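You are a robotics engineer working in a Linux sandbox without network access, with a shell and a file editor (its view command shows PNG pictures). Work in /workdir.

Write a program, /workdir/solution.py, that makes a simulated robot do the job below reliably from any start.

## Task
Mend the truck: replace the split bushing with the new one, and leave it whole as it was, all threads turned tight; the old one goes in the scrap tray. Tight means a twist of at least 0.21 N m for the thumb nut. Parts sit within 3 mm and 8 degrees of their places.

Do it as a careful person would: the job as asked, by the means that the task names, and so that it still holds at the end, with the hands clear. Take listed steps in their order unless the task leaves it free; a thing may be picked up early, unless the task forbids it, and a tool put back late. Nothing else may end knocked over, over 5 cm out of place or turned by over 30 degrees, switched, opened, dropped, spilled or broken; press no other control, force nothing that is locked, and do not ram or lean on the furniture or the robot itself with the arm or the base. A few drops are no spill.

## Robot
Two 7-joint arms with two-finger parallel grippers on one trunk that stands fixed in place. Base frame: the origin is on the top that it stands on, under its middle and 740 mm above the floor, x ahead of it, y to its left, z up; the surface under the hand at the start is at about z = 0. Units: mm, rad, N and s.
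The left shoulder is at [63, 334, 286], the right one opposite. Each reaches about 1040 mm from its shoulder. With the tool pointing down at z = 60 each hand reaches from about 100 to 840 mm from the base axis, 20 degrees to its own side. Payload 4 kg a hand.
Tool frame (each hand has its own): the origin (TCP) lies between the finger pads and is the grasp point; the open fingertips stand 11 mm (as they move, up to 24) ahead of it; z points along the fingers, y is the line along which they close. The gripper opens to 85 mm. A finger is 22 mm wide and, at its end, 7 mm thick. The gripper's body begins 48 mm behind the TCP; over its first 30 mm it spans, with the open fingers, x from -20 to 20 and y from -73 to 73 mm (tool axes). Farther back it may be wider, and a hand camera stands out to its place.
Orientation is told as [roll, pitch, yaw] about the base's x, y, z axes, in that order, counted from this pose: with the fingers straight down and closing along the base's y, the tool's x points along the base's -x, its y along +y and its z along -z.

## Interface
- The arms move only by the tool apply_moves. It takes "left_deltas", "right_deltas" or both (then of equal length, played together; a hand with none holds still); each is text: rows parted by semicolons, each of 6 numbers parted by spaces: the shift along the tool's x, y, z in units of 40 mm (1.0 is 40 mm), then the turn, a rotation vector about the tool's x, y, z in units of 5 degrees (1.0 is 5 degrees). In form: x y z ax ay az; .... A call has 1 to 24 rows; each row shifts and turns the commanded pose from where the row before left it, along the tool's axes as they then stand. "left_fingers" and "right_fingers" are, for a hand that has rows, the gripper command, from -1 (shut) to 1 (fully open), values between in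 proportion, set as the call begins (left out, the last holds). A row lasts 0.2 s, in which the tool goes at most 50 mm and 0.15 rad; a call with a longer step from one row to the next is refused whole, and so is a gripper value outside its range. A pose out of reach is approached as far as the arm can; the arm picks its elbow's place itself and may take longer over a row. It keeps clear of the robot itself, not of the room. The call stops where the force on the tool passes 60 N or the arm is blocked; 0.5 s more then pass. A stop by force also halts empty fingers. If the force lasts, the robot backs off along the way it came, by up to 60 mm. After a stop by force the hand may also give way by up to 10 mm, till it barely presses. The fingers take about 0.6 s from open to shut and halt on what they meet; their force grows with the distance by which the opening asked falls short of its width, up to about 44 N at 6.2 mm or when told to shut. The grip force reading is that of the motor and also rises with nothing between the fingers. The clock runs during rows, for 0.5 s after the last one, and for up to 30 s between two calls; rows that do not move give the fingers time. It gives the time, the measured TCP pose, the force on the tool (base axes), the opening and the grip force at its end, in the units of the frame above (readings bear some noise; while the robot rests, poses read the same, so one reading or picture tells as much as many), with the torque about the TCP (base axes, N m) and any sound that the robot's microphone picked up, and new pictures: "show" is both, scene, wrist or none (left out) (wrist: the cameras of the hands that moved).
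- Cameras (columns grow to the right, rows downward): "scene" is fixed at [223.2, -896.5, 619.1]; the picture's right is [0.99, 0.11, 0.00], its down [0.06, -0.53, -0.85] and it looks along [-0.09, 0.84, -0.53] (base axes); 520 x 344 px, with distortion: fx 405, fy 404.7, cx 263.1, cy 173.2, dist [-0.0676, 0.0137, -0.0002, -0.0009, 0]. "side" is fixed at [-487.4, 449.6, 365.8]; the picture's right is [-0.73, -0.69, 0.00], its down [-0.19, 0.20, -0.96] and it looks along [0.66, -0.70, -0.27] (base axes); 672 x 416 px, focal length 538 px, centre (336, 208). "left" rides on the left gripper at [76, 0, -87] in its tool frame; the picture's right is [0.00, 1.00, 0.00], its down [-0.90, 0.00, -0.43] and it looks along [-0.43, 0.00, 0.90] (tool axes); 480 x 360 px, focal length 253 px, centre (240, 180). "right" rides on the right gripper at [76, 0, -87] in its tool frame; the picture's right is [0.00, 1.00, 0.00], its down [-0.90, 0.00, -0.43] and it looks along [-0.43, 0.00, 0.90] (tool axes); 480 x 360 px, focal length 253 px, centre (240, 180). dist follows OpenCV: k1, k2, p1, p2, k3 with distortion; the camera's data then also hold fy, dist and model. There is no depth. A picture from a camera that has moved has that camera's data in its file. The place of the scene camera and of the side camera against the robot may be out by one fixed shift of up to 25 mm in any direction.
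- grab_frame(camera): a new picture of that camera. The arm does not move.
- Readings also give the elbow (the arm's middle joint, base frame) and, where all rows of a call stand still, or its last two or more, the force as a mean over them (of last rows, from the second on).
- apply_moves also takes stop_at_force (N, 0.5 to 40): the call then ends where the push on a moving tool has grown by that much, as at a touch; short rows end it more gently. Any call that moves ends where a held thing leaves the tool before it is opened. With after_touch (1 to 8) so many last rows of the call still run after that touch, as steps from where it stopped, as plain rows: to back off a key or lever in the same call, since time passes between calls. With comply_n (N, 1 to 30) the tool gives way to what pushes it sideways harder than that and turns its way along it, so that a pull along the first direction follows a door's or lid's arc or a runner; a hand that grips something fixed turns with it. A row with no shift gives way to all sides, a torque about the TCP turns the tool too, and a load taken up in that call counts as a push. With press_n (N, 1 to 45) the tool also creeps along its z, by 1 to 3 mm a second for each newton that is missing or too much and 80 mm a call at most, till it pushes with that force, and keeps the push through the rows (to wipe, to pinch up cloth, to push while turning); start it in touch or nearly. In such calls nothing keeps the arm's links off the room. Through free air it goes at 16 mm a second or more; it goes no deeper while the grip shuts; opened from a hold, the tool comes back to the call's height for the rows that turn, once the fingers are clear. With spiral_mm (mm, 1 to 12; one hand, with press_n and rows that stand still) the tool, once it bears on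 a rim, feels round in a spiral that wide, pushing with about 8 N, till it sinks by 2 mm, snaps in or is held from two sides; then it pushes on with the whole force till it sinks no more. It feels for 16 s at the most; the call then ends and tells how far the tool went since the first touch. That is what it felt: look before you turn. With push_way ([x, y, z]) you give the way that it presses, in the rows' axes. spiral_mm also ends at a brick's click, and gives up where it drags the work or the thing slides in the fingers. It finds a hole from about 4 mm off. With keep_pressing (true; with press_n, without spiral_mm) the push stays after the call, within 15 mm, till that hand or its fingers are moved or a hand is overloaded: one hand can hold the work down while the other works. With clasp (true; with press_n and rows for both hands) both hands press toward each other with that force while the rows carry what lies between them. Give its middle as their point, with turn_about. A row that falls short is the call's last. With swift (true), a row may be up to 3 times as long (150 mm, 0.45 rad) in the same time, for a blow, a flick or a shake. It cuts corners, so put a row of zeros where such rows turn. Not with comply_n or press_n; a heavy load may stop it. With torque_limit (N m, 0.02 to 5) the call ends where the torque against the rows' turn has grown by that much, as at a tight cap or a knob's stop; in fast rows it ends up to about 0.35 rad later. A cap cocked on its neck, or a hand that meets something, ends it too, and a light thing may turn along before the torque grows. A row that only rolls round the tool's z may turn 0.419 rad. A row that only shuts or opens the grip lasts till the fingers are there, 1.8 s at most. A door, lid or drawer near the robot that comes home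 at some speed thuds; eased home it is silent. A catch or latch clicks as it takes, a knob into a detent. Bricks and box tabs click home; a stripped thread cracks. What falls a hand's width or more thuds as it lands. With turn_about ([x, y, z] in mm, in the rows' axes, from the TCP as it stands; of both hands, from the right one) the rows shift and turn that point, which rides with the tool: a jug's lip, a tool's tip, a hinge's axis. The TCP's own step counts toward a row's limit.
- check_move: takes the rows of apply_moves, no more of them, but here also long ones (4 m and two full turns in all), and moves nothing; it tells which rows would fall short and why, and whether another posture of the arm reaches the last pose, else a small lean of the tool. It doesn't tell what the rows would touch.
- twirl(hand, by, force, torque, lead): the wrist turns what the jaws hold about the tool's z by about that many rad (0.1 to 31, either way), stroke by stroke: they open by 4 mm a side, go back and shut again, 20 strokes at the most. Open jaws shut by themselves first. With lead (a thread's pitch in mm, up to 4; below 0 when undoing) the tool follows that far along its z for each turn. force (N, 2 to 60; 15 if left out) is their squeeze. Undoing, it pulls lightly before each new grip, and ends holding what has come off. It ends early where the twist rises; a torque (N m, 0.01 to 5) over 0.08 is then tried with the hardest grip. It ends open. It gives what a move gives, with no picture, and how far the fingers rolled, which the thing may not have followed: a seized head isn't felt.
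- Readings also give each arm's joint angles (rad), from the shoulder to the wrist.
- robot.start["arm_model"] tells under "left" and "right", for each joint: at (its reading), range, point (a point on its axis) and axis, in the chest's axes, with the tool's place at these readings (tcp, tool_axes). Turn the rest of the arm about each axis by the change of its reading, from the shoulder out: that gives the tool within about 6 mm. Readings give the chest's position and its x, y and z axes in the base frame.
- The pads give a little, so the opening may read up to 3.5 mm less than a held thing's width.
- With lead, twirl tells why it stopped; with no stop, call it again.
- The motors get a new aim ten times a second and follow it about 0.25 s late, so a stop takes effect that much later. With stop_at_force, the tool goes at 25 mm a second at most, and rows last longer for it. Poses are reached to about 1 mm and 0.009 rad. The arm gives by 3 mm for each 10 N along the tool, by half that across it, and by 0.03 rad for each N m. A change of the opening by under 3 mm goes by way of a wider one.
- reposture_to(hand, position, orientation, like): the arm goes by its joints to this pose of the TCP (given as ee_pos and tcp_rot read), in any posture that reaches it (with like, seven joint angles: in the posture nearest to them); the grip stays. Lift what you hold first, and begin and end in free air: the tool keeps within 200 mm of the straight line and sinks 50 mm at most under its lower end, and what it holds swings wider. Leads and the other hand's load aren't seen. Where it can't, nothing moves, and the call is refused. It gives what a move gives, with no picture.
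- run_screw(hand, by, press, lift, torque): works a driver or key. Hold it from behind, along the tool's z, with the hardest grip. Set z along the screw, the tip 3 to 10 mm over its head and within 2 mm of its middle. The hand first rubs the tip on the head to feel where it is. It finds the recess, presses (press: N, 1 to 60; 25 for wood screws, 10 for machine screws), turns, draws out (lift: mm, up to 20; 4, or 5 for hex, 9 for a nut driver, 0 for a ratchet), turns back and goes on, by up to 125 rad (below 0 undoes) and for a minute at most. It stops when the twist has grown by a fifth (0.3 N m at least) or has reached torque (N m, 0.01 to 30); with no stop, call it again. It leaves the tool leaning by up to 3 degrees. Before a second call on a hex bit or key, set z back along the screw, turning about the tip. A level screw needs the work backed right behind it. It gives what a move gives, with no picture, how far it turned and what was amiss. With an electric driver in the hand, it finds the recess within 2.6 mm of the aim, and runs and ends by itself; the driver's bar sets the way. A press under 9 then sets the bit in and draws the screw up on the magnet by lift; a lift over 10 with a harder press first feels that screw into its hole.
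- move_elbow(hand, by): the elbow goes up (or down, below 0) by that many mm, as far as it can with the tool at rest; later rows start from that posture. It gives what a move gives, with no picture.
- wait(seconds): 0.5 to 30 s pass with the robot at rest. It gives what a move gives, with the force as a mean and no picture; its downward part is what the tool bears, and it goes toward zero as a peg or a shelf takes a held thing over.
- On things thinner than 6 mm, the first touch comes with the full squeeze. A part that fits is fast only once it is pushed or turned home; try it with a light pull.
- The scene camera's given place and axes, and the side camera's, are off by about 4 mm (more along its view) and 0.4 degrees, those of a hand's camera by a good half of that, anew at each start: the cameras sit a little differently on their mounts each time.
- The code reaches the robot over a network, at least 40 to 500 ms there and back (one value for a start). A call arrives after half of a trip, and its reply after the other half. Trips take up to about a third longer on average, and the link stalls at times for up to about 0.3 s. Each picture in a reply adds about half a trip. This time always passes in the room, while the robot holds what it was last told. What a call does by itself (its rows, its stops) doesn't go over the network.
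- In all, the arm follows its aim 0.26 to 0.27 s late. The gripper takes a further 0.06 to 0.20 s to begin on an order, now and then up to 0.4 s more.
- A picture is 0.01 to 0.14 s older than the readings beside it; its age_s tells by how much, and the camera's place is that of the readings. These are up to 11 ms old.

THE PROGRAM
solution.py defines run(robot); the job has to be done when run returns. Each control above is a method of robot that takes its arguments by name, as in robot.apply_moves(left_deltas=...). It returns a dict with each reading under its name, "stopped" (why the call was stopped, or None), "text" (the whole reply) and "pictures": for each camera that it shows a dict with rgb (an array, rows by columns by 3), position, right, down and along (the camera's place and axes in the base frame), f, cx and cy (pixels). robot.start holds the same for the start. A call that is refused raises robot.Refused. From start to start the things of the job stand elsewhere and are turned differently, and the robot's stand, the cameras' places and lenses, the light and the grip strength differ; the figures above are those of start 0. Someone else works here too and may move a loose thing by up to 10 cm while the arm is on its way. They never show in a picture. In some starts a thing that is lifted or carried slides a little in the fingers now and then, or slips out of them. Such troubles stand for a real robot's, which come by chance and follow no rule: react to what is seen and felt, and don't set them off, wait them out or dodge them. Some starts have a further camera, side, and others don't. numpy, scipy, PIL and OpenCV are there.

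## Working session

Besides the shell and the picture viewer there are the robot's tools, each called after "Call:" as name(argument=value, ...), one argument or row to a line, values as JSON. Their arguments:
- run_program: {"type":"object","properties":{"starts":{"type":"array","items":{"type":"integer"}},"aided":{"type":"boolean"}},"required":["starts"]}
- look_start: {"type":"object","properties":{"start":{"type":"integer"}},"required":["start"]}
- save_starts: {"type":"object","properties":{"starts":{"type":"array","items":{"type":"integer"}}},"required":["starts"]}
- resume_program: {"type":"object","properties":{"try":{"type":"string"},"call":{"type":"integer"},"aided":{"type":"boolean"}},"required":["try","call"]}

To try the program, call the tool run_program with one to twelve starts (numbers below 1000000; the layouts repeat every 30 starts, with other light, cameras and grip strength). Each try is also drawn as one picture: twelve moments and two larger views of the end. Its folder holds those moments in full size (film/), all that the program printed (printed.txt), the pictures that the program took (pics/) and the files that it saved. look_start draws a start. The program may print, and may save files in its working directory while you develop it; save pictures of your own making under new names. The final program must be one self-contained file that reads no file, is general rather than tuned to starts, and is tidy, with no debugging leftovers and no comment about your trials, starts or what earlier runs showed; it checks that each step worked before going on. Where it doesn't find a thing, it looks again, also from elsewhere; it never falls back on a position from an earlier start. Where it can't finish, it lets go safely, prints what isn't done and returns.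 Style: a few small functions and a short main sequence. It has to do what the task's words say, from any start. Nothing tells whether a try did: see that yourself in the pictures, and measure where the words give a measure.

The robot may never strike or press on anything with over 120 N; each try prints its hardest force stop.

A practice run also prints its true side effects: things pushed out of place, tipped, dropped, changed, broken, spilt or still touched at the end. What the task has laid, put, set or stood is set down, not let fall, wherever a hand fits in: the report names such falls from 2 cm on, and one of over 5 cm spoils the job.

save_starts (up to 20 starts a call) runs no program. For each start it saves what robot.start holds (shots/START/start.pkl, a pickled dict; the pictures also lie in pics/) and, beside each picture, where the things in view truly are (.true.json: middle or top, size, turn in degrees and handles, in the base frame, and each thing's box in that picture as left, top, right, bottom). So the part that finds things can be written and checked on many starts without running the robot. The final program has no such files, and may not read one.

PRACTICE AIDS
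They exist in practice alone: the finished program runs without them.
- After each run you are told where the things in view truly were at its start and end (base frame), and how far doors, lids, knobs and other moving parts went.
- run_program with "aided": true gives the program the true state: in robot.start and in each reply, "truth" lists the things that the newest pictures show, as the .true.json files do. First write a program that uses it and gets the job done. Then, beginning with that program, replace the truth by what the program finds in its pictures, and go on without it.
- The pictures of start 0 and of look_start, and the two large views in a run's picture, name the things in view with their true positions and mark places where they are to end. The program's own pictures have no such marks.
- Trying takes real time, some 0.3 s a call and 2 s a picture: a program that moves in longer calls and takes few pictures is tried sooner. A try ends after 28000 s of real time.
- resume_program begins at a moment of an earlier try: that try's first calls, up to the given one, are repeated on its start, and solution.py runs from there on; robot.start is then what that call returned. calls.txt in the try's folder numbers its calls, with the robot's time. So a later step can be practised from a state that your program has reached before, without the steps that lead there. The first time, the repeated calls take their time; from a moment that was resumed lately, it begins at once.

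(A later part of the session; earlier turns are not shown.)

```bash
cd /workdir && cat src/3_view.py src/4_fit.py src/5_things.py
```

```text
class View:
    """A picture of a hand camera with masks of its colours, and the camera's corrected pose."""

    def __init__(self, picture, error):
        axes = np.c_[picture["right"], picture["down"], picture["along"]]
        self.pose = frame(picture["position"], Rotation.from_matrix(axes).as_matrix()) @ step_of(error)
        self.focal, self.centre = picture["f"], np.array([picture["cx"], picture["cy"]]) - 0.5
        rgb = cv2.GaussianBlur(picture["rgb"].astype(np.float32), (0, 0), 0.7)
        self.tone = np.sqrt(rgb)
        hue, saturation, value = cv2.split(cv2.cvtColor(rgb, cv2.COLOR_RGB2HSV))
        self.table = table_mask(rgb)
        light = value / np.median(value[self.table] if self.table.any() else value)
        warm = (hue > 17) & (hue < 52)
        self.orange, self.wood = warm & (saturation > 0.62), warm & (saturation > 0.33)
        self.brown = self.wood & (saturation < 0.75) & (light < 1.3)
        self.red = ((hue < 17) | (hue > 340)) & (saturation > 0.42)
        self.teal = (hue > 115) & (hue < 185) & (saturation > 0.2) & ~self.table
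        self.black = (light < 0.55) | ((saturation < 0.13) & (light < 1.2))
        self.steel = (light > 0.45) & (saturation < 0.5)

    def project(self, points):
        local = (points - self.pose[:3, 3]) @ self.pose[:3, :3]
        return self.centre + self.focal * local[..., :2] / np.maximum(local[..., 2:], 1.0)

    def onto_level(self, pixels, z):
        rays = np.insert((np.atleast_2d(pixels) - self.centre) / self.focal, 2, 1.0, axis=1) @ self.pose[:3, :3].T
        return self.pose[:3, 3] + rays * (z - self.pose[2, 3]) / np.minimum(rays[:, 2:], -0.05)


def sample(image, pixels, outside=0.0):
    flat = np.clip(pixels.reshape(-1, pixels.shape[-2], 2), -9, 9999).astype(np.float32)
    values = cv2.remap(image.astype(np.float32, copy=False), flat, None, cv2.INTER_LINEAR, borderValue=[outside] * 3)
    return values.reshape(pixels.shape[:-1] + image.shape[2:])


def table_mask(rgb):
    """The pixels that show the bare, blue-grey table."""
    red, green, blue = cv2.split(np.log(cv2.GaussianBlur(rgb, (0, 0), 1.0) + 4))
    cool, greenish = blue - red, green - (red + blue) / 2
    mask = (cool > 0.05) & (greenish < 0.2) & (rgb.max(2) > 30)
    for _ in range(2):
        if mask.any():
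            usual = [np.median(channel[mask]) for channel in (cool, greenish, green)]
            mask = (cool > usual[0] - 0.13) & (abs(greenish - usual[1]) < 0.09) & (abs(green - usual[2]) < 0.5)
    return ndimage.binary_opening(mask, iterations=2, border_value=1)


class Bench:
    """Maps of the table: where it is bare, and how high the things on it may be."""

    CELL, TOP = 10.0, 280.0
    CORNER = np.array([-300.0, -1000.0])
    CELLS = np.dstack(np.mgrid[0:130, 0:180]) * CELL + CORNER
    LEVELS = np.arange(0, TOP + 50, CELL)

    def __init__(self):
        self.seen_through = np.zeros((len(self.LEVELS), *self.CELLS.shape[:2]), bool)
        self.votes, self.low = np.zeros((2, *self.CELLS.shape[:2]))

    def add(self, view):
        """Space is free where the table is seen through it; wood and the red tray are low."""
        pixels = view.project(np.stack([np.insert(self.CELLS, 2, z, axis=2) for z in self.LEVELS]))
        table = sample(view.table, pixels, outside=-9)
        table[:, norm(self.CELLS - view.pose[:2, 3], axis=2) > 650] = -9
        clear_of_fingers = (table[0] >= 0) & (pixels[0, ..., 1] < 210)
        self.seen_through |= table > 0.9
        self.votes += np.where(table[0] > 0.5, 1.0, -0.6 * clear_of_fingers)
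        self.low += (sample(view.wood | view.red, pixels[1]) - 0.4) * clear_of_fingers
        self.bare = ndimage.binary_opening(self.votes > 0.5, iterations=2)
        outline = cv2.convexHull(np.argwhere(self.bare.T).astype(np.int32))
        on_table = cv2.fillConvexPoly(np.zeros(self.bare.shape, np.uint8), outline, 1) > 0
        clear = ndimage.minimum_filter1d(self.seen_through, 4, axis=0, origin=-2)
        height = np.where(clear.any(0), np.minimum(self.LEVELS[clear.argmax(0)], self.TOP), self.TOP)
        low = ndimage.binary_dilation(ndimage.binary_opening(self.low > 0.2), iterations=2)
        height = np.where(on_table & low & (self.votes < 0.5), np.minimum(height, 20), height)
        self.height = ndimage.maximum_filter(np.where(on_table, height, self.TOP), 3)

    def cells(self, points):
        cells = np.round((points[..., :2] - self.CORNER) / self.CELL).astype(int)
        return tuple(np.moveaxis(np.clip(cells, 0, np.array(self.votes.shape) - 1), -1, 0))

    def heights_of(self, points):
        heights = np.zeros(self.votes.shape)
        np.maximum.at(heights, self.cells(points), points[:, 2])
        return ndimage.maximum_filter(heights, 3)


def rim(centre, normal, radius, hole=False):
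    """Outline of a round face that looks along normal: gives points and tangents as seen from an eye."""
    centre, normal = np.array(centre, float), np.array(normal, float)
    angles = np.linspace(0, TAU, 36, endpoint=False)[:, None]
    spokes = np.cos(angles) * X + np.sin(angles) * np.cross(normal, X)

    def seen(eye):
        points = centre + radius * spokes
        visible = ((eye - points) @ normal > 0) | ((((eye - points) * spokes).sum(1) > 0) & (not hole))
        return points[visible], np.cross(normal, spokes)[visible]
    return seen


def barrel(start, end, radius):
    """The two flanks of a cylinder, as seen from an eye."""
    line = np.linspace(start, end, 9)
    axis = (line[-1] - line[0]) / norm(line[-1] - line[0])

    def seen(eye):
        across = np.cross(axis, eye - line[0])
        distance = norm(across)
        towards, sine = np.cross(across, axis) / distance, min(radius / distance, 1.0)
        flanks = [line + radius * (sine * towards + side * math.sqrt(1 - sine**2) * across / distance) for side in (-1, 1)]
        return np.concatenate(flanks), np.tile(axis, (2 * len(line), 1))
    return seen


def straight(start, end):
    line = np.linspace(start, end, 9)
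    return lambda eye: (line, np.tile((line[-1] - line[0]) / norm(line[-1] - line[0]), (len(line), 1)))


def rectangle(left, right, half_width, z):
    """The straight stretches of a level rectangle's sides."""
    corners = np.array([(left, -half_width, z), (left, half_width, z), (right, half_width, z), (right, -half_width, z)])
    return [straight(0.85 * a + 0.15 * b, 0.15 * a + 0.85 * b) for a, b in zip(corners, np.roll(corners, 1, axis=0))]


def outline(view, shape, pose):
    """The shape's visible edge points (in its own frame), their pixels and the edges' normals there."""
    eye = carry(inv(pose), view.pose[:3, 3])
    points, tangents = map(np.concatenate, zip(*(edge(eye) for edge in shape)))
    pixels = view.project(carry(pose, points))
    along = view.project(carry(pose, points + 0.1 * tangents)) - pixels
    normals = along[:, ::-1] * [1, -1] / (norm(along, axis=1, keepdims=True) + 1e-9)
    inside = ((pixels > 3) & (pixels < 2 * view.centre - 3)).all(1)
    return points[inside], pixels[inside], normals[inside]


def nearest_edges(view, pixels, normals, reach):
    """For each pixel, how far along its normal the picture has an edge, and how clear (0 to 1) that is."""
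    offsets = np.arange(-reach - 1, reach + 1.01, 0.25)
    profiles = sample(view.tone, pixels[:, None] + offsets[:, None] * normals[:, None])
    slope = norm(profiles[:, 4:] - profiles[:, :-4], axis=2)
    peaks = (slope[:, 1:-1] >= slope[:, :-2]) & (slope[:, 1:-1] >= slope[:, 2:])
    offsets, slope = offsets[3:-3], slope[:, 1:-1] * peaks
    best = (np.sqrt(slope) * np.exp(-0.5 * (offsets / reach) ** 2)).argmax(1)
    strength = slope[np.arange(len(best)), best]
    return offsets[best], strength**2 / (strength**2 + 0.15**2)


def fit(views, shape, pose, leeway, camera_leeway=STILL, reaches=NEAR):
    """Moves the shape (and the camera on its mount) until its outline lies on the pictures' edges.

    The leeways tell how far off pose and camera may be, in mm and rad along their own axes.
    Gives the pose, the share of the outline that lies on an edge, and the camera's correction.
    """
    scale = np.r_[leeway, camera_leeway]
    change, support = np.zeros(12), 0.0

    def pixels_of(view, points, change):
        camera = view.pose @ inv(step_of(scale[6:] * change[6:])) @ inv(view.pose)
        return view.project(carry(camera @ pose @ step_of(scale[:6] * change[:6]), points))

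    for reach in reaches:
        slopes, gaps, weights = [], [], []
        for view in views:
            points, _, normals = outline(view, shape, pose @ step_of(scale[:6] * change[:6]))
            if len(points):
                pixels = pixels_of(view, points, change)
                gap, weight = nearest_edges(view, pixels, normals, reach)
                moves = [pixels_of(view, points, change + 1e-3 * unit) - pixels for unit in np.eye(12)]
                slopes.append((np.array(moves) * normals).sum(2).T * 1e3)
                gaps.append(gap), weights.append(weight)
        if not gaps:
            break
        slopes, gaps, weights = map(np.concatenate, (slopes, gaps, weights))
        support = np.sum(weights * (abs(gaps) < 0.9)) / max(len(gaps), 40)
        step = np.zeros(12)
        for _ in range(4):
            trust = weights / (1 + ((gaps - slopes @ step) / (0.3 * reach)) ** 2) ** 2 / (0.5 * reach) ** 2
            step = np.linalg.solve(slopes.T @ (trust[:, None] * slopes) + np.eye(12), slopes.T @ (trust * gaps) - change)
        change += step
    return pose @ step_of(scale[:6] * change[:6]), support, scale[6:] * change[6:]


def best_fit(views, shape, guesses, leeway, reaches):
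    """The best of the fits from several first guesses, and its support."""
    fits = [fit(views, shape, guess, leeway, reaches=reaches)[:2] for guess in guesses]
    return max(fits, key=lambda result: result[1], default=(None, 0.0))


def blobs(view, mask, level, least, most):
    """Outlines, on that level, of a mask's patches with an area between least and most (mm2)."""
    labels, count = ndimage.label(ndimage.binary_opening(mask, iterations=2))
    patches = [view.onto_level(np.argwhere(labels == i + 1)[:, ::-1], level)[:, :2] for i in range(count)]
    hulls = [cv2.convexHull(patch.astype(np.float32)) for patch in patches]
    return [hull for hull in hulls if least < cv2.contourArea(hull) < most]


def wheel_pairs(view, level):
    """Frames on the table midway between two teal wheels, with y along their axle, facing either way."""
    wheels = [np.r_[cv2.minAreaRect(hull)[0], 0] for hull in blobs(view, view.teal, level, 900, 9000)]
    return [frame((a + b) / 2, turn(UP * math.atan2(a[0] - b[0], b[1] - a[1])))
            for a in wheels for b in wheels if 140 < norm(a - b) < 220]


def wheel_edges(middle):
    edges = []
    for out in (Y, -Y):
        edges += [barrel(middle + 80 * out, middle + 104 * out, 32.5), barrel(middle + 67 * out, middle + 70 * out, 10.4),
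                  rim(middle + 70.7 * out, -out, 28.7, hole=True), rim(middle + 108.8 * out, out, 31.3)]
    return edges


class Thing:
    """Something to be found in pictures, from first guesses and by the fit of its edges."""

    pose, leeway, reaches = None, (10, 10, 0, 0, 0, 0.1), FAR

    def find(self, view):
        """Its pose in the view, or None, and how well that fits."""
        pose, support = best_fit([view], self.shape, self.guesses(view), self.leeway, self.reaches)
        print(f"       find {self.name}: {support:.2f}", show(pose), getattr(self, "scores", ""))  #DEBUG
        return (pose, support) if support > 0.42 else (None, 0.0)


class Truck(Thing):
    """The whole truck: origin on the table under the kingpin, x towards the axle."""

    name, axle = "truck", AXLE + 55 * UP
    shape = (wheel_edges(axle) + rectangle(-39.8, 89.6, 49.66, 16.5)
             + [rim(92.95 * UP, UP, 14.5), rim(PIN_TOP * UP, UP, 4.27, hole=True)])

    def guesses(self, view):
        return [pair @ frame(-AXLE[0] * X) for pair in wheel_pairs(view, self.axle[2])]


class Tray(Thing):
    name, floor = "scrap tray", 4.0
    shape = rectangle(-55, 55, 45, 28)

    def guesses(self, view):
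        boxes = [cv2.minAreaRect(hull) for hull in blobs(view, view.red, 28, 5000, 16000)]
        return [frame((*middle, 0), turn(UP * (angle + 90 * (size[1] > size[0])) * DEG)) for middle, size, angle in boxes]


class Hanger(Thing):
    """Origin under the middle of its ring, x towards the axle and the tail by which it is held."""

    name, seat, height, width, opening, room = "wheel hanger", 55.0, 6.0, 23.5, 36.0, 25.0
    leeway, grip_leeway = (8, 8, 5, 0.03, 0.12, 0.1), (2, 1, 4, 0.02, 0.07, 0.02)
    turns = pin_turns = (0.0,)
    leans, pin_lean = (12.5 * DEG,), 13 * DEG
    shape = wheel_edges(AXLE) + [rim(5.85 * UP, UP, 17.65, hole=True), rim(5.85 * UP, UP, 5.45, hole=True),
                                 straight((59.3, -9, 9.2), (59.3, 9, 9.2))]
    bulk = np.array([AXLE + (x, side * y, z) for x, z in ((-30, 10), (-15, 28), (15, 28), (30, 10), (0, -32))
                     for y in (72, 90, 108) for side in (-1, 1)]
                    + [AXLE + (0, y, 12) for y in range(-60, 61, 20)] + [(-12, 0, 6), (8, 0, 6), (55, 0, 10)])
    lying = frame(32.5 * UP, turn(Y * -24 * DEG)) @ frame(-AXLE)

    def guesses(self, view):
        return [self.pose] + [pair @ self.lying for pair in wheel_pairs(view, 32.5)]

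    def grip(self, lean):
        return frame(AXLE, attitude(0, lean)) @ frame((-26, 0, -4))


class Ring(Thing):
    """A round part with a hole: origin in the middle of its underside."""

    room, lying, reaches = 40.0, np.eye(4), NEAR
    leeway, grip_leeway = (5, 5, 12, 0, 0, 0), (2, 0.5, 2, 0, 0.03, 0)
    turns = np.arange(12) * 30 * DEG

    def __init__(self, name, colour, seat, height, width, radii, bevel=0.5, lift=1.2, pin_turns=turns, pin_lean=31 * DEG):
        self.name, self.colour, self.seat, self.height, self.width = name, colour, seat, height, width
        self.radius, self.lift, self.pin_turns, self.pin_lean = radii[0], lift, pin_turns, pin_lean
        self.opening = width + 15
        self.leans = [lean for lean in np.array([0, 5, -5, 10, -10, 20, -20, 30, -30]) * DEG
                      if lift + 11 * abs(math.sin(lean)) < height - 3]
        self.shape = [rim((height - bevel) * UP, UP, radii[0]), rim((height - 0.2) * UP, UP, 4.85, hole=True),
                      rim((bevel - 0.3) * UP, -UP, radii[1])]
        self.bulk = np.array([(x, y, z) for x in (-9, 9) for y in (-9, 9) for z in (0, height)])

    def guesses(self, view):
        """Places where the view, seen from straight above, has two concentric rims with this colour between."""
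        centre = view.onto_level(view.centre, self.height)[0]
        step = 0.9 * norm(centre - view.pose[:3, 3]) / view.focal
        offsets = np.dstack([*np.mgrid[-330:331, -330:331], np.zeros((661, 661))]) * step
        pixels = view.project(centre + offsets)
        down, across = np.gradient(sample(view.tone, pixels), axis=(0, 1))
        slopes = down + 1j * across
        edges = (slopes**2).sum(2) / ((abs(slopes) ** 2).sum(2) + 0.2**2)
        span = int(self.radius / step) + 4
        spokes = (offsets[..., 0] + 1j * offsets[..., 1])[330 - span:331 + span, 330 - span:331 + span]
        outer, inner = (np.exp(-((abs(spokes) - radius) / step) ** 2) for radius in (self.radius, 4.85))
        rims = (0.6 * outer / outer.sum() + 0.4 * inner / inner.sum()) * np.exp(-2j * np.angle(spokes))
        face = (abs(spokes) > 6) & (abs(spokes) < self.radius - 1)
        coloured = fftconvolve(sample(getattr(view, self.colour), pixels), face / face.sum(), "same")
        score = fftconvolve(edges, rims, "same").real * np.minimum(coloured / 0.7, 1)
        peaks = np.argwhere((score == ndimage.maximum_filter(score, span)) & (score > max(0.3, 0.7 * score.max())))
        self.scores = [round(float(score[tuple(p)]), 2) for p in peaks] or round(float(score.max()), 2)  #DEBUG
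        return [frame(centre + offsets[tuple(peak)] - self.height * UP) for peak in peaks[:6]]

    def find(self, view):
        pose, support = super().find(view)
        if pose is not None and pose[2, 3] < 5:
            pose = fit([view], self.shape, frame(view.onto_level(view.project(pose[:3, 3] + self.height * UP), self.height)[0]
                                                 - self.height * UP), (3, 3, 0, 0, 0, 0))[0]
        return pose, support

    def grip(self, lean):
        """The tool's pose with the fingertips just above the part's underside."""
        return backed(frame((self.lift + 11 * abs(math.sin(lean))) * UP, attitude(0, lean)), TIPS)
```

```bash
cd /workdir && cat src/6_job.py
```

```text
class Workshop:
    """The two arms, what they have seen, and the ways of moving among the things."""

    def __init__(self, robot):
        self.robot, self.bench = robot, Bench()
        self.arms = [Arm(robot, "left"), Arm(robot, "right")]
        self.arm, self.helper = self.arms
        self.truck, self.tray, self.hanger = Truck(), Tray(), Hanger()
        along_axle = dict(pin_turns=(0, math.pi), pin_lean=11 * DEG)
        self.nut = Ring("thumb nut", "black", 79, 16, 29.4, (14.1, 12.9), bevel=1.1, lift=7, pin_lean=0)
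        self.washer = Ring("thick washer", "steel", 73, 6, 26.7, (13.4, 12.0), lift=0.5, **along_axle)
        self.cone = Ring("cone bushing", "red", 61, 12, 24.3, (10.55, 12.2), bevel=0.3, **along_axle)
        self.old = Ring("split bushing", "brown", 40, 15, 24.6, (12.55, 12.1))
        self.new = Ring("new bushing", "orange", 40, 15, 24.6, (12.55, 12.1))
        self.parts = [self.nut, self.washer, self.cone, self.hanger, self.old, self.new]
        self.reserved, self.tried = np.zeros((0, 3)), []

    def seat(self, part):
        return self.truck.pose @ frame(part.seat * UP)

    def on_pin(self, part):
        return norm((part.pose - self.truck.pose)[:2, 3]) < 6 and part.pose[2, 3] > part.seat - 6

    def others(self, part):
        """Points on the other parts."""
        return np.concatenate([np.zeros((0, 3))] + [carry(other.pose, other.bulk) for other in self.parts
                                                    if other is not part and other.pose is not None])

    def clash(self, arm, margin, part=None):
        """A measure of how deep the hand and its load reach into things at a pose."""
        heights = np.maximum(self.bench.height, self.bench.heights_of(self.others(part or arm.load)))
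        hull = np.r_[HAND, carry(arm.held, arm.load.bulk)] if arm.load else HAND

        def depth(pose):
            points = carry(pose, hull)
            return np.clip(heights[self.bench.cells(points)] + margin - points[:, 2], 0, 40).sum()
        return depth

    def route(self, arm, target):
        """Waypoints to the target: up as far as needed, across, and down."""
        if alike(arm.aim, target, 25, 10 * DEG):
            return [target]
        depth = self.clash(arm, 25)
        lowest = max(arm.aim[2, 3], target[2, 3])
        for z in np.arange(lowest, max(lowest, 320) + 30, 30):
            ends = [next((at_height(end, h) for h in np.arange(z, end[2, 3], -15) if arm.reaches(at_height(end, h))), end)
                    for end in (arm.aim, target)]
            if not any(depth(pose) for pose in arm.path(*ends, 30)):
                break
        return ends + [target]

    def travel(self, arm, target):
        for waypoint in self.route(arm, target):
            arm.go(waypoint, within=4 if waypoint is target else 8)
            arm.raise_elbow()

    def choose(self, arm, options, part=None):
        """Of the (cost, hover pose, final pose) options, the best whose way the arm can follow, or None."""
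        depth = self.clash(arm, 0, part)
        reachable = (option for option in options if arm.reaches(option[1]) and arm.reaches(option[2]))
        rated = [(cost + depth(hover) + 0.5 * depth(final) + 4 * abs(arm.polar(hover)[3] - arm.polar(arm.aim)[3])
                  + 300 * sum(alike(final, tried, 30, 40 * DEG) for tried in self.tried), hover, final)
                 for cost, hover, final in itertools.islice(reachable, 250)]
        for cost, hover, final in sorted(rated, key=lambda option: option[0])[:40]:
            if arm.can_follow(self.route(arm, hover) + [final]):
                print(f"       chosen of {len(rated)}, cost {cost:.0f}")  #DEBUG
                return hover, final
        return None

    def approach(self, arm, options, part=None):
        """Takes the hand to the best option's hover pose, and gives its final pose."""
        choice = self.choose(arm, options, part)
        if choice is None:
            raise Trouble(f"the {arm.side} hand finds no way to its aim")
        self.travel(arm, choice[0])
        return choice[1]

    def make_way_for(self, arm):
        other = self.arms[arm is self.arms[0]]
        if not alike(other.pose, other.home, 20, 10 * DEG):
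            self.travel(other, other.home)

    def orbit(self, arm, place, z, rolls=(45, 135, 225, 315)):
        """Views from above a place, to all sides."""
        polar = arm.polar(frame((*place[:2], z), DOWN))
        polar[0] = np.clip(polar[0], 200, 600)
        if abs(arm.polar(arm.aim)[3] - rolls[0] * DEG) > math.pi * 0.75:
            rolls = rolls[::-1]
        for roll in rolls:
            pose = arm.from_polar(np.r_[polar[:3], roll * DEG, 0, 0, 0])
            if (z > 300 or not self.clash(arm, 10)(pose)) and arm.can_follow(self.route(arm, pose)):
                self.travel(arm, pose)
                yield arm.look()

    def sight(self, thing, views):
        """Notes where the thing is, if one of the views shows it."""
        pose = max((thing.find(view) for view in views), key=lambda result: result[1], default=(None,))[0]
        if pose is not None:
            thing.pose = pose
        return pose is not None

    def search(self, thing):
        known = [thing.pose[:3, 3] for thing in (thing, self.truck) if thing.pose is not None]
        for arm in (self.arm, self.helper):
            self.make_way_for(arm)
            places = known + [arm.shoulder + 380 * way(bearing) for bearing in (0, -0.8, 0.8)]
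            for place, z in [(places[0], 200)] + [(place, 330) for place in places]:
                if any(self.sight(thing, [view]) for view in self.orbit(arm, place, z)):
                    return
        raise Trouble(f"the {thing.name} is nowhere to be seen")

    def survey(self):
        """Looks over the table, picks the arm that works, and measures the truck and that arm's camera."""
        views = [View(self.robot.start["pictures"][arm.side], STILL) for arm in self.arms]
        for arm, wrist, yaw in zip(self.arms, ((380, 20, 650), (420, -440, 650)), (0.0, 0.35)):
            arm.go(arm.home)
            arm.go(frame(wrist, attitude(yaw, 28 * DEG)) @ frame(WRIST * UP), within=8)
            views.append(arm.look())
        for view in views:
            self.bench.add(view)
        if not self.sight(self.truck, views[2:]):
            self.search(self.truck)
        pin = self.truck.pose[:3, 3]
        self.arm, self.helper = sorted(self.arms, key=lambda arm: abs(norm((pin - arm.shoulder)[:2]) - 440)
                                       + 1000 * (not arm.reaches(arm.upright(pin + 115 * UP, math.pi))))
        self.make_way_for(self.arm)
        close = []
        for z in (325, 160):
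            for view in self.orbit(self.arm, pin, z):
                self.bench.add(view)
                close.append(view)
        self.measure_truck(close)
        for thing in (self.new, self.tray):
            if not self.sight(thing, views[2:] + close):
                self.search(thing)
        self.reserved = carry(self.free_spot(self.arm, self.hanger, inv(self.hanger.grip(self.hanger.leans[0])))[1]
                              @ inv(self.hanger.grip(self.hanger.leans[0])), self.hanger.bulk)
        cv2.imwrite("bench.png", cv2.resize(np.c_[self.bench.height * 0.9, self.bench.bare * 255.0][::-1, ::-1], None, fx=3, fy=3, interpolation=0))  #DEBUG

    def measure_truck(self, views):
        truck, axle = self.truck, frame(AXLE[0] * X)
        guesses = [truck.pose, spun(truck.pose @ axle, math.pi) @ inv(axle)]
        pose = best_fit(views, truck.shape, guesses, truck.leeway, FAR)[0]
        truck.pose, support, error = fit(views, truck.shape, pose, truck.leeway, (2, 2, 3.5, 0.004, 0.004, 0.004), (6, 6) + NEAR)
        print("       truck", show(truck.pose), support, error[:3], error[3:] / DEG)  #DEBUG
        if support < 0.45 or len(views) < 4:
            raise Trouble("the truck does not look as it should")
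        self.arm.camera_error = self.arm.camera_error + error
        for view in views:
            view.pose = view.pose @ step_of(error)
        for part in self.parts[:-1]:
            part.pose = self.seat(part)
        self.nut.pin_turns = [yaw_and_tilt(inv(truck.pose[:3, :3]) @ self.arm.upright(truck.pose[:3, 3], WOUND)[:3, :3])[0]]

    def free_spot(self, arm, part, held):
        """Hover and final pose for setting the part down on bare table near the truck."""
        taken = np.r_[self.others(part), self.reserved[:0 if part is self.hanger else None]]
        free = self.bench.bare & (self.bench.heights_of(taken) == 0)
        room = ndimage.distance_transform_edt(free) * Bench.CELL
        places = np.insert(Bench.CELLS[::2, ::2][room[::2, ::2] > part.room], 2, 0, axis=1)
        if part is not self.hanger:
            places = np.array([place for place in places if self.arm.reaches(self.arm.upright(place + 25 * UP, math.pi))]).reshape(-1, 3)
        options = []
        for yaw in Ring.turns:
            pose = spun(np.eye(4), yaw) @ part.lying
            least = room[self.bench.cells(places[:, None] + carry(pose, part.bulk))].min(1)
            costs = 0.2 * norm(places - self.truck.pose[:3, 3], axis=1) + np.maximum(part.room + 30 - least, 0)
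            options += [(cost, place, pose) for cost, place in zip(costs[least > part.room], places[least > part.room])]
        finals = ((cost, shifted(pose, place) @ inv(held)) for cost, place, pose in sorted(options, key=lambda option: option[0]))
        choice = self.choose(arm, ((cost, shifted(final, 35 * UP), final) for cost, final in finals), part)
        if choice is None:
            raise Trouble(f"there is no room for the {part.name}")
        return choice


class Mechanic(Workshop):
    """The steps of the job."""

    def grips(self, part, for_pin):
        """Options for gripping the part where it is; for_pin keeps those in which it can go on the kingpin."""
        turns = part.pin_turns if self.on_pin(part) else part.turns
        depth = self.clash(self.arm, 0, part)
        for lean in part.leans:
            at_pin = [spun(self.seat(part), angle) @ part.grip(lean) for angle in part.pin_turns]
            at_pin = [0.5 * depth(pose) for pose in at_pin if abs(lean) <= part.pin_lean and self.arm.reaches(pose)]
            if at_pin or not for_pin:
                for angle in turns:
                    final = spun(part.pose, angle) @ part.grip(lean)
                    yield 2 * abs(lean) / DEG + 5 * (lean < 0) + (min(at_pin) if for_pin else 0), backed(final, 60), final

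    def hover_over(self, arm, part, for_pin):
        """Brings the open hand over the part, as it lies now, and gives the pose for gripping it, or None."""
        for _ in range(5):
            choice = self.choose(arm, self.grips(part, for_pin), part)
            if choice is None:
                return None
            self.travel(arm, choice[0])
            arm.fingers(part.opening)
            if self.on_pin(part) and part is not self.hanger:
                return choice[1]
            before = part.pose
            if not self.sight(part, [arm.look()]):
                self.search(part)
                self.make_way_for(arm)
            elif alike(before, part.pose, 15, 12 * DEG):
                return part.pose @ inv(before) @ choice[1]
        raise Trouble(f"the {part.name} does not stay where it was seen")

    def pick(self, arm, part, for_pin):
        """Grips the part and lifts it clear; False if this hand has no way to it."""
        self.make_way_for(arm)
        grip = self.hover_over(arm, part, for_pin)
        if grip is None:
            return False
        self.tried.append(grip)
        arm.go(backed(grip, 34), 15, within=1.2)
        arm.feel(grip, 5)
        blocked = not alike(arm.pose, grip, 11.5 if part.height > 14 else 3, 5 * DEG)
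        if blocked or not arm.shut_on(part):
            arm.fingers(part.opening)
            arm.go(backed(grip, 60), 15)
            if not blocked and part is not self.hanger:
                part.pose = frame(part.pose[:3, 3] * (1, 1, 0))
            raise Trouble(f"the fingers have missed the {part.name}")
        self.hold(arm, part, grip)
        arm.go(shifted(arm.aim, (PIN_TOP + 12 - part.seat if self.on_pin(part) else 25) * UP), 6)
        return True

    def hold(self, arm, part, grip):
        """Notes how the part lies in the hand: squared and centred by the fingers."""
        lean = part.leans[0] if part is self.hanger else math.asin(grip[2, 0])
        arm.load, arm.held = part, inv(part.grip(lean))
        arm.held[[0, 2], 3] += row_between(arm.pose, grip)[[0, 2]]

    def take(self, part):
        """Gets the part into the working hand; one that lies out of its way is first put within reach."""
        if part is self.nut and self.on_pin(part):
            return self.unscrew()
        for _ in range(2):
            if self.pick(self.arm, part, for_pin=True):
                return
            arm = next((arm for arm in (self.arm, self.helper) if self.pick(arm, part, for_pin=False)), None)
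            if arm:
                self.park(part, arm)
        raise Trouble(f"no hand gets at the {part.name}")

    def transfer(self, part, put):
        self.tried = []
        for _ in range(6):
            try:
                if self.helper.load:
                    self.park(part, self.helper)
                if not self.arm.load:
                    self.take(part)
                return put(part)
            except Trouble as trouble:
                print(trouble)
        raise Trouble(f"the {part.name} could not be put in its place")

    def check_grip(self, arm):
        """Sees how the part lies in the fingers now; it may have slid."""
        view, part = arm.look(), arm.load
        pose, support, _ = fit([view], part.shape, arm.pose @ arm.held, part.grip_leeway)
        slides = [arm.pose @ step_of(np.r_[x, 0, z, 0, tip, 0]) @ arm.held
                  for x in (-5, 0, 5) for z in (0, 5) for tip in (-0.15, 0, 0.15)]
        slid, slid_support = best_fit([view], part.shape, slides, part.grip_leeway, NEAR)
        print(f"       grip {part.name} {support:.2f} {row_between(arm.pose @ arm.held, pose)} slid {slid_support:.2f} {row_between(arm.pose @ arm.held, slid)}")  #DEBUG
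        if slid_support > support + 0.12:
            pose, support = slid, slid_support
        if support > 0.4:
            arm.held = inv(arm.pose) @ pose

    def set_down(self, arm, final, floor):
        """Lowers the load till it bears on the floor under the final pose, and lets go of it."""
        self.tried.append(final)
        self.check_grip(arm)
        final = shifted(final, (floor - carry(final @ arm.held, arm.load.bulk)[:, 2].min()) * UP)
        if not arm.feel(shifted(final, -8 * UP), 3) or arm.position[2] > final[2, 3] + 8:
            arm.go(shifted(final, 35 * UP), 15)
            raise Trouble(f"the {arm.load.name} does not come to rest where it should")
        arm.release()

    def park(self, part, arm=None):
        arm = arm or self.arm
        hover, final = self.free_spot(arm, part, arm.held)
        self.travel(arm, hover)
        self.set_down(arm, final, 0.0)
        if not self.sight(part, [arm.look()]):
            self.search(part)

    def scrap(self, part):
        arm = self.arm
        for _ in range(3):
            middle = self.tray.pose
            finals = [(abs(lean) + 5 * (lean < 0), frame(middle[:3, 3] + 14 * UP, attitude(yaw, lean * DEG)) @ frame(-carry(arm.held, part.height / 2 * UP)))
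                      for lean in range(-30, 31, 10) for yaw in np.arange(18) * 20 * DEG]
            final = self.approach(arm, [(cost, shifted(final, 70 * UP), final) for cost, final in finals])
            if not self.sight(self.tray, [arm.look()]) or norm((self.tray.pose - middle)[:2, 3]) < 15:
                break
        final = shifted(final, (self.tray.pose - middle)[:3, 3])
        arm.go(shifted(final, 35 * UP), 15)
        self.set_down(arm, final, self.tray.floor)
        self.sight(part, [arm.look()])
        if not (abs(carry(inv(self.tray.pose), part.pose[:3, 3])) < (48, 38, 15)).all():
            raise Trouble(f"the {part.name} is not in the tray")

    def thread(self, part, depth):
        """Feels the part onto the kingpin and down to that height."""
        arm = self.arm
        finals = [at_height(spun(self.seat(part), angle), depth) @ inv(arm.held) for angle in part.pin_turns]
        seat = self.approach(arm, [(0, shifted(final, (PIN_TOP + 14 - depth) * UP), final) for final in finals]) @ arm.held
        self.check_grip(arm)
        for peck in [0 * X] + [radius * way(TAU * i / count) for radius, count in ((1.4, 5), (2.8, 9)) for i in range(count)]:
            above = at_height(shifted(seat, peck), PIN_TOP + 3) @ inv(arm.held)
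            arm.go(above, 4, within=0.7)
            arm.feel(shifted(arm.aim, -8 * UP), 4, step=1.2)
            if (arm.pose @ arm.held)[2, 3] < PIN_TOP - 3:
                break
        for _ in range(3):
            height = (arm.pose @ arm.held)[2, 3]
            if height < PIN_TOP - 3:
                arm.feel(shifted(arm.aim, (depth - 2 - height) * UP), 4, step=2)
            if (arm.pose @ arm.held)[2, 3] < depth + 2.5:
                return
        arm.go(at_height(seat, PIN_TOP + 14) @ inv(arm.held), 6)
        raise Trouble(f"the {part.name} does not go down the kingpin")

    def mount(self, part):
        self.thread(part, part.seat)
        self.arm.release()
        part.pose = self.seat(part)
        if part is self.hanger and not (self.sight(part, [self.arm.look()]) and alike(part.pose, self.seat(part), 3.5, 6.5 * DEG)):
            raise Trouble("the wheel hanger does not sit in its place")

    def regrip_nut(self, roll):
        """Opens the fingers, winds the wrist to this roll and grips the nut anew."""
        arm, nut = self.arm, self.nut
        arm.load = None
        arm.fingers(nut.opening - 4)
        arm.roll(arm.polar(arm.aim)[3] - roll)
        arm.raise_elbow()
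        arm.go(arm.upright(carry(nut.pose, nut.grip(0)[:3, 3]), roll), 6, within=1.0)
        if not arm.shut_on(nut):
            arm.release()
            nut.pose = frame(nut.pose[:3, 3] * (1, 1, 0))
            raise Trouble("the thumb nut is not between the fingers")

    def stroke(self, angle, **options):
        """Turns the gripped nut and follows it along the thread; tells whether the twist stopped that."""
        arm, nut = self.arm, self.nut
        height = np.clip(nut.pose[2, 3] - angle / TAU * PITCH, nut.seat, THREAD_TOP)
        if angle > 0:
            arm.move(shifted(arm.aim, -UP))
        nut.pose = at_height(self.seat(nut), height)
        return arm.roll(angle, **options)

    def unscrew(self):
        arm, nut = self.arm, self.nut
        nut.pose = at_height(self.seat(nut), min(nut.pose[2, 3], THREAD_TOP))
        self.travel(arm, arm.upright(self.truck.pose[:3, 3] + 155 * UP, UNWOUND))
        for _ in range(16):
            self.regrip_nut(UNWOUND)
            self.stroke(UNWOUND - WOUND)
            if nut.pose[2, 3] > THREAD_TOP - 1.5 and not arm.feel(shifted(arm.aim, 6 * UP), 5, step=1.5):
                arm.load, arm.held = nut, inv(nut.grip(0))
                return arm.go(shifted(arm.aim, 14 * UP), 5)
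        arm.release()
        raise Trouble("the thumb nut does not come off")

    def screw_on(self, nut):
        arm = self.arm
        self.thread(nut, THREAD_TOP)
        arm.load, nut.pose = None, at_height(self.seat(nut), THREAD_TOP)
        for _ in range(18):
            if self.stroke(WOUND - UNWOUND, torque_limit=0.15) and self.tighten():
                return arm.release()
            self.regrip_nut(WOUND)
        arm.release()
        raise Trouble("the thumb nut does not get tight")

    def tighten(self):
        arm = self.arm
        arm.read(self.robot.twirl(hand=arm.side, by=1.2, force=30, torque=TIGHT, lead=PITCH))
        arm.aim = arm.pose
        log_move(arm, 0)  #DEBUG
        return "rose to the torque" in str(arm.reply["stopped"])

    def inspect(self):
        """Measures the nut and the hanger on the finished truck."""
        views = list(self.orbit(self.arm, self.truck.pose[:3, 3], 155))
        for part, leeway in ((self.nut, (1, 1, 4, 0, 0, 0)), (self.hanger, self.hanger.leeway)):
            pose, support, _ = fit(views, part.shape, self.seat(part), leeway, reaches=(8, 8) + NEAR)
            print(f"       inspect {part.name} {support:.2f}", row_between(self.seat(part), pose))  #DEBUG
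            if not alike(pose, self.seat(part), 2.5, 5 * DEG):
                raise Trouble(f"the {part.name} is not in its place")

    def withdraw(self):
        """Sets down whatever is still held and takes the hands clear."""
        for arm in self.arms:
            try:
                if arm.load:
                    self.park(arm.load, arm)
            except (Trouble, self.robot.Refused):
                if arm.load:
                    arm.feel(at_height(arm.aim, 15), 4)
            if arm.width < 33:
                arm.release()
            arm.move(at_height(arm.aim, max(arm.position[2], 240)))


def run(robot):
    job = Mechanic(robot)
    steps = [("find the truck, the new bushing and the scrap tray", job.survey)]
    moves = [(part, "take off", job.park) for part in (job.nut, job.washer, job.cone, job.hanger)]
    moves += [(job.old, "scrap", job.scrap)]
    moves += [(part, "mount", job.mount) for part in (job.new, job.hanger, job.cone, job.washer)]
    moves += [(job.nut, "screw on", job.screw_on)]
    steps += [(f"{verb} the {part.name}", functools.partial(job.transfer, part, put)) for part, verb, put in moves]
    steps += [("check the finished truck", job.inspect)]
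    try:
        while steps:
            print("==", steps[0][0])  #DEBUG
            steps[0][1]()
            steps.pop(0)
    except (Trouble, robot.Refused) as trouble:
        print(f"Stopped: {trouble}. Not done: {'; '.join(name for name, _ in steps)}.")
    job.withdraw()
```

```bash
cd /workdir && sed -i "s/print(f\"{reply\['time'\]:6.1f} look\"/print(f\"       look\"/" src/0_debug.py && tail -2 src/0_debug.py && cat src/*.py > solution.py && cat dev/lab.py dev/t1.py dev/sheet.py && python3 -c "import solution"
```

```text
    t = [f"{t['name'].split()[-1 if 'bush' not in t['name'] else 0]}{[round(x) for x in t['centre']]}y{t['yaw']:.0f}t{t['tilt']}" for t in reply.get("truth", []) if any(k in t["name"] for k in ("bushing", "nut", "washer", "hanger"))]
    print(f"       look", " ".join(t))
import sys, glob, json, os, time
sys.path.insert(0,'/workdir/dev')
from tools import load
from PIL import Image, ImageDraw
src=''.join(open(f).read() for f in sorted(glob.glob('/workdir/src/*.py')))
exec(compile(src,'src','exec'))
def pics(run, side='*'):
    return sorted(f for f in glob.glob(f'/workdir/runs/{run}/pics/*_{side}.png') if f.endswith(('left.png','right.png')))
def tile(ims,cols,out='/workdir/viz/s.png',scale=1):
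    ims=[cv2.resize(np.clip(i,0,255).astype(np.uint8),None,fx=scale,fy=scale,interpolation=cv2.INTER_AREA if scale<1 else cv2.INTER_CUBIC) for i in ims]
    h=max(i.shape[0] for i in ims); w=max(i.shape[1] for i in ims)
    S=np.zeros((h*((len(ims)+cols-1)//cols),w*cols,3),np.uint8)
    for k,i in enumerate(ims):
        if i.ndim==2: i=np.dstack([i]*3)
        S[k//cols*h:k//cols*h+i.shape[0],k%cols*w:k%cols*w+i.shape[1]]=i
    Image.fromarray(S).save(out)
def label(im,t):
    im=np.ascontiguousarray(np.clip(im,0,255).astype(np.uint8)); cv2.putText(im,t,(3,14),0,0.45,(255,255,0),1); return im
def draw(view,shape,pose,s=3,pad=12,box=None,gain=1.3,im=None):
    pts,px,n=outline(view,shape,pose)
    if box is None:
        lo=np.maximum(px.min(0)-pad,0).astype(int); hi=np.minimum(px.max(0)+pad,[480,360]).astype(int)
    else: lo,hi=np.array(box[:2]),np.array(box[2:])
    im=cv2.resize(view.raw[lo[1]:hi[1],lo[0]:hi[0]].astype(np.float32)*gain,None,fx=s,fy=s,interpolation=cv2.INTER_CUBIC)
    im=np.ascontiguousarray(np.clip(im,0,255).astype(np.uint8))
    for p in px:
        q=(p-lo+0.5)*s-0.5
        cv2.circle(im,(int(round(q[0])),int(round(q[1]))),1,(255,0,255),-1)
    return im
def view(f,err=STILL):
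    p=load(f); v=View(p,err); v.raw=p['rgb']; v.file=f; return v
exec(open('/workdir/dev/lab.py').read())
NEW=Ring("new bushing","orange",40,15,24.6,12.55,12.1)
ims=[]
for r in ('012_start30','012_start35','012_start51','012_start52'):
    F=pics(r); print(r)
    b=Bench()
    for f in F[2:]:
        v=view(f); t=time.time(); print('  ',f[-14:],v.pose[:3,3])
        if v.pose[2,3]>230: b.add(v)
        t1=time.time()
        Truck().find(v); t2=time.time(); Tray().find(v); t3=time.time(); NEW.find(v); print('          ',NEW.scores,'%.2f %.2f %.2f %.2f'%(t1-t,t2-t1,t3-t2,time.time()-t3))
    ims+=[b.height*0.9,b.bare*255.]
tile([i[::-1,::-1] for i in ims],2,scale=3)
import sys, glob, numpy as np
from PIL import Image, ImageDraw
def sheet(files, out, cols=3, scale=1.0, crop=None):
    ims=[]
    for f in files:
        im=Image.open(f).convert('RGB')
        if crop: im=im.crop(crop)
        im=im.resize((int(im.width*scale),int(im.height*scale)),Image.BICUBIC)
        ImageDraw.Draw(im).text((4,4),'/'.join(f.split('/')[-3::2]),fill=(255,255,0))
        ims.append(im)
    w=max(i.width for i in ims); h=max(i.height for i in ims)
    rows=(len(ims)+cols-1)//cols
    S=Image.new('RGB',(w*cols,h*rows))
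    for k,im in enumerate(ims): S.paste(im,((k%cols)*w,(k//cols)*h))
    S.save(out)
if __name__=='__main__':
    out,cols,scale=sys.argv[1],int(sys.argv[2]),float(sys.argv[3])
    a=sys.argv[4:]
    crop=None
    if ',' in a[0]: crop=tuple(map(int,a[0].split(','))); a=a[1:]
    sheet(a,out,cols,scale,crop)
```

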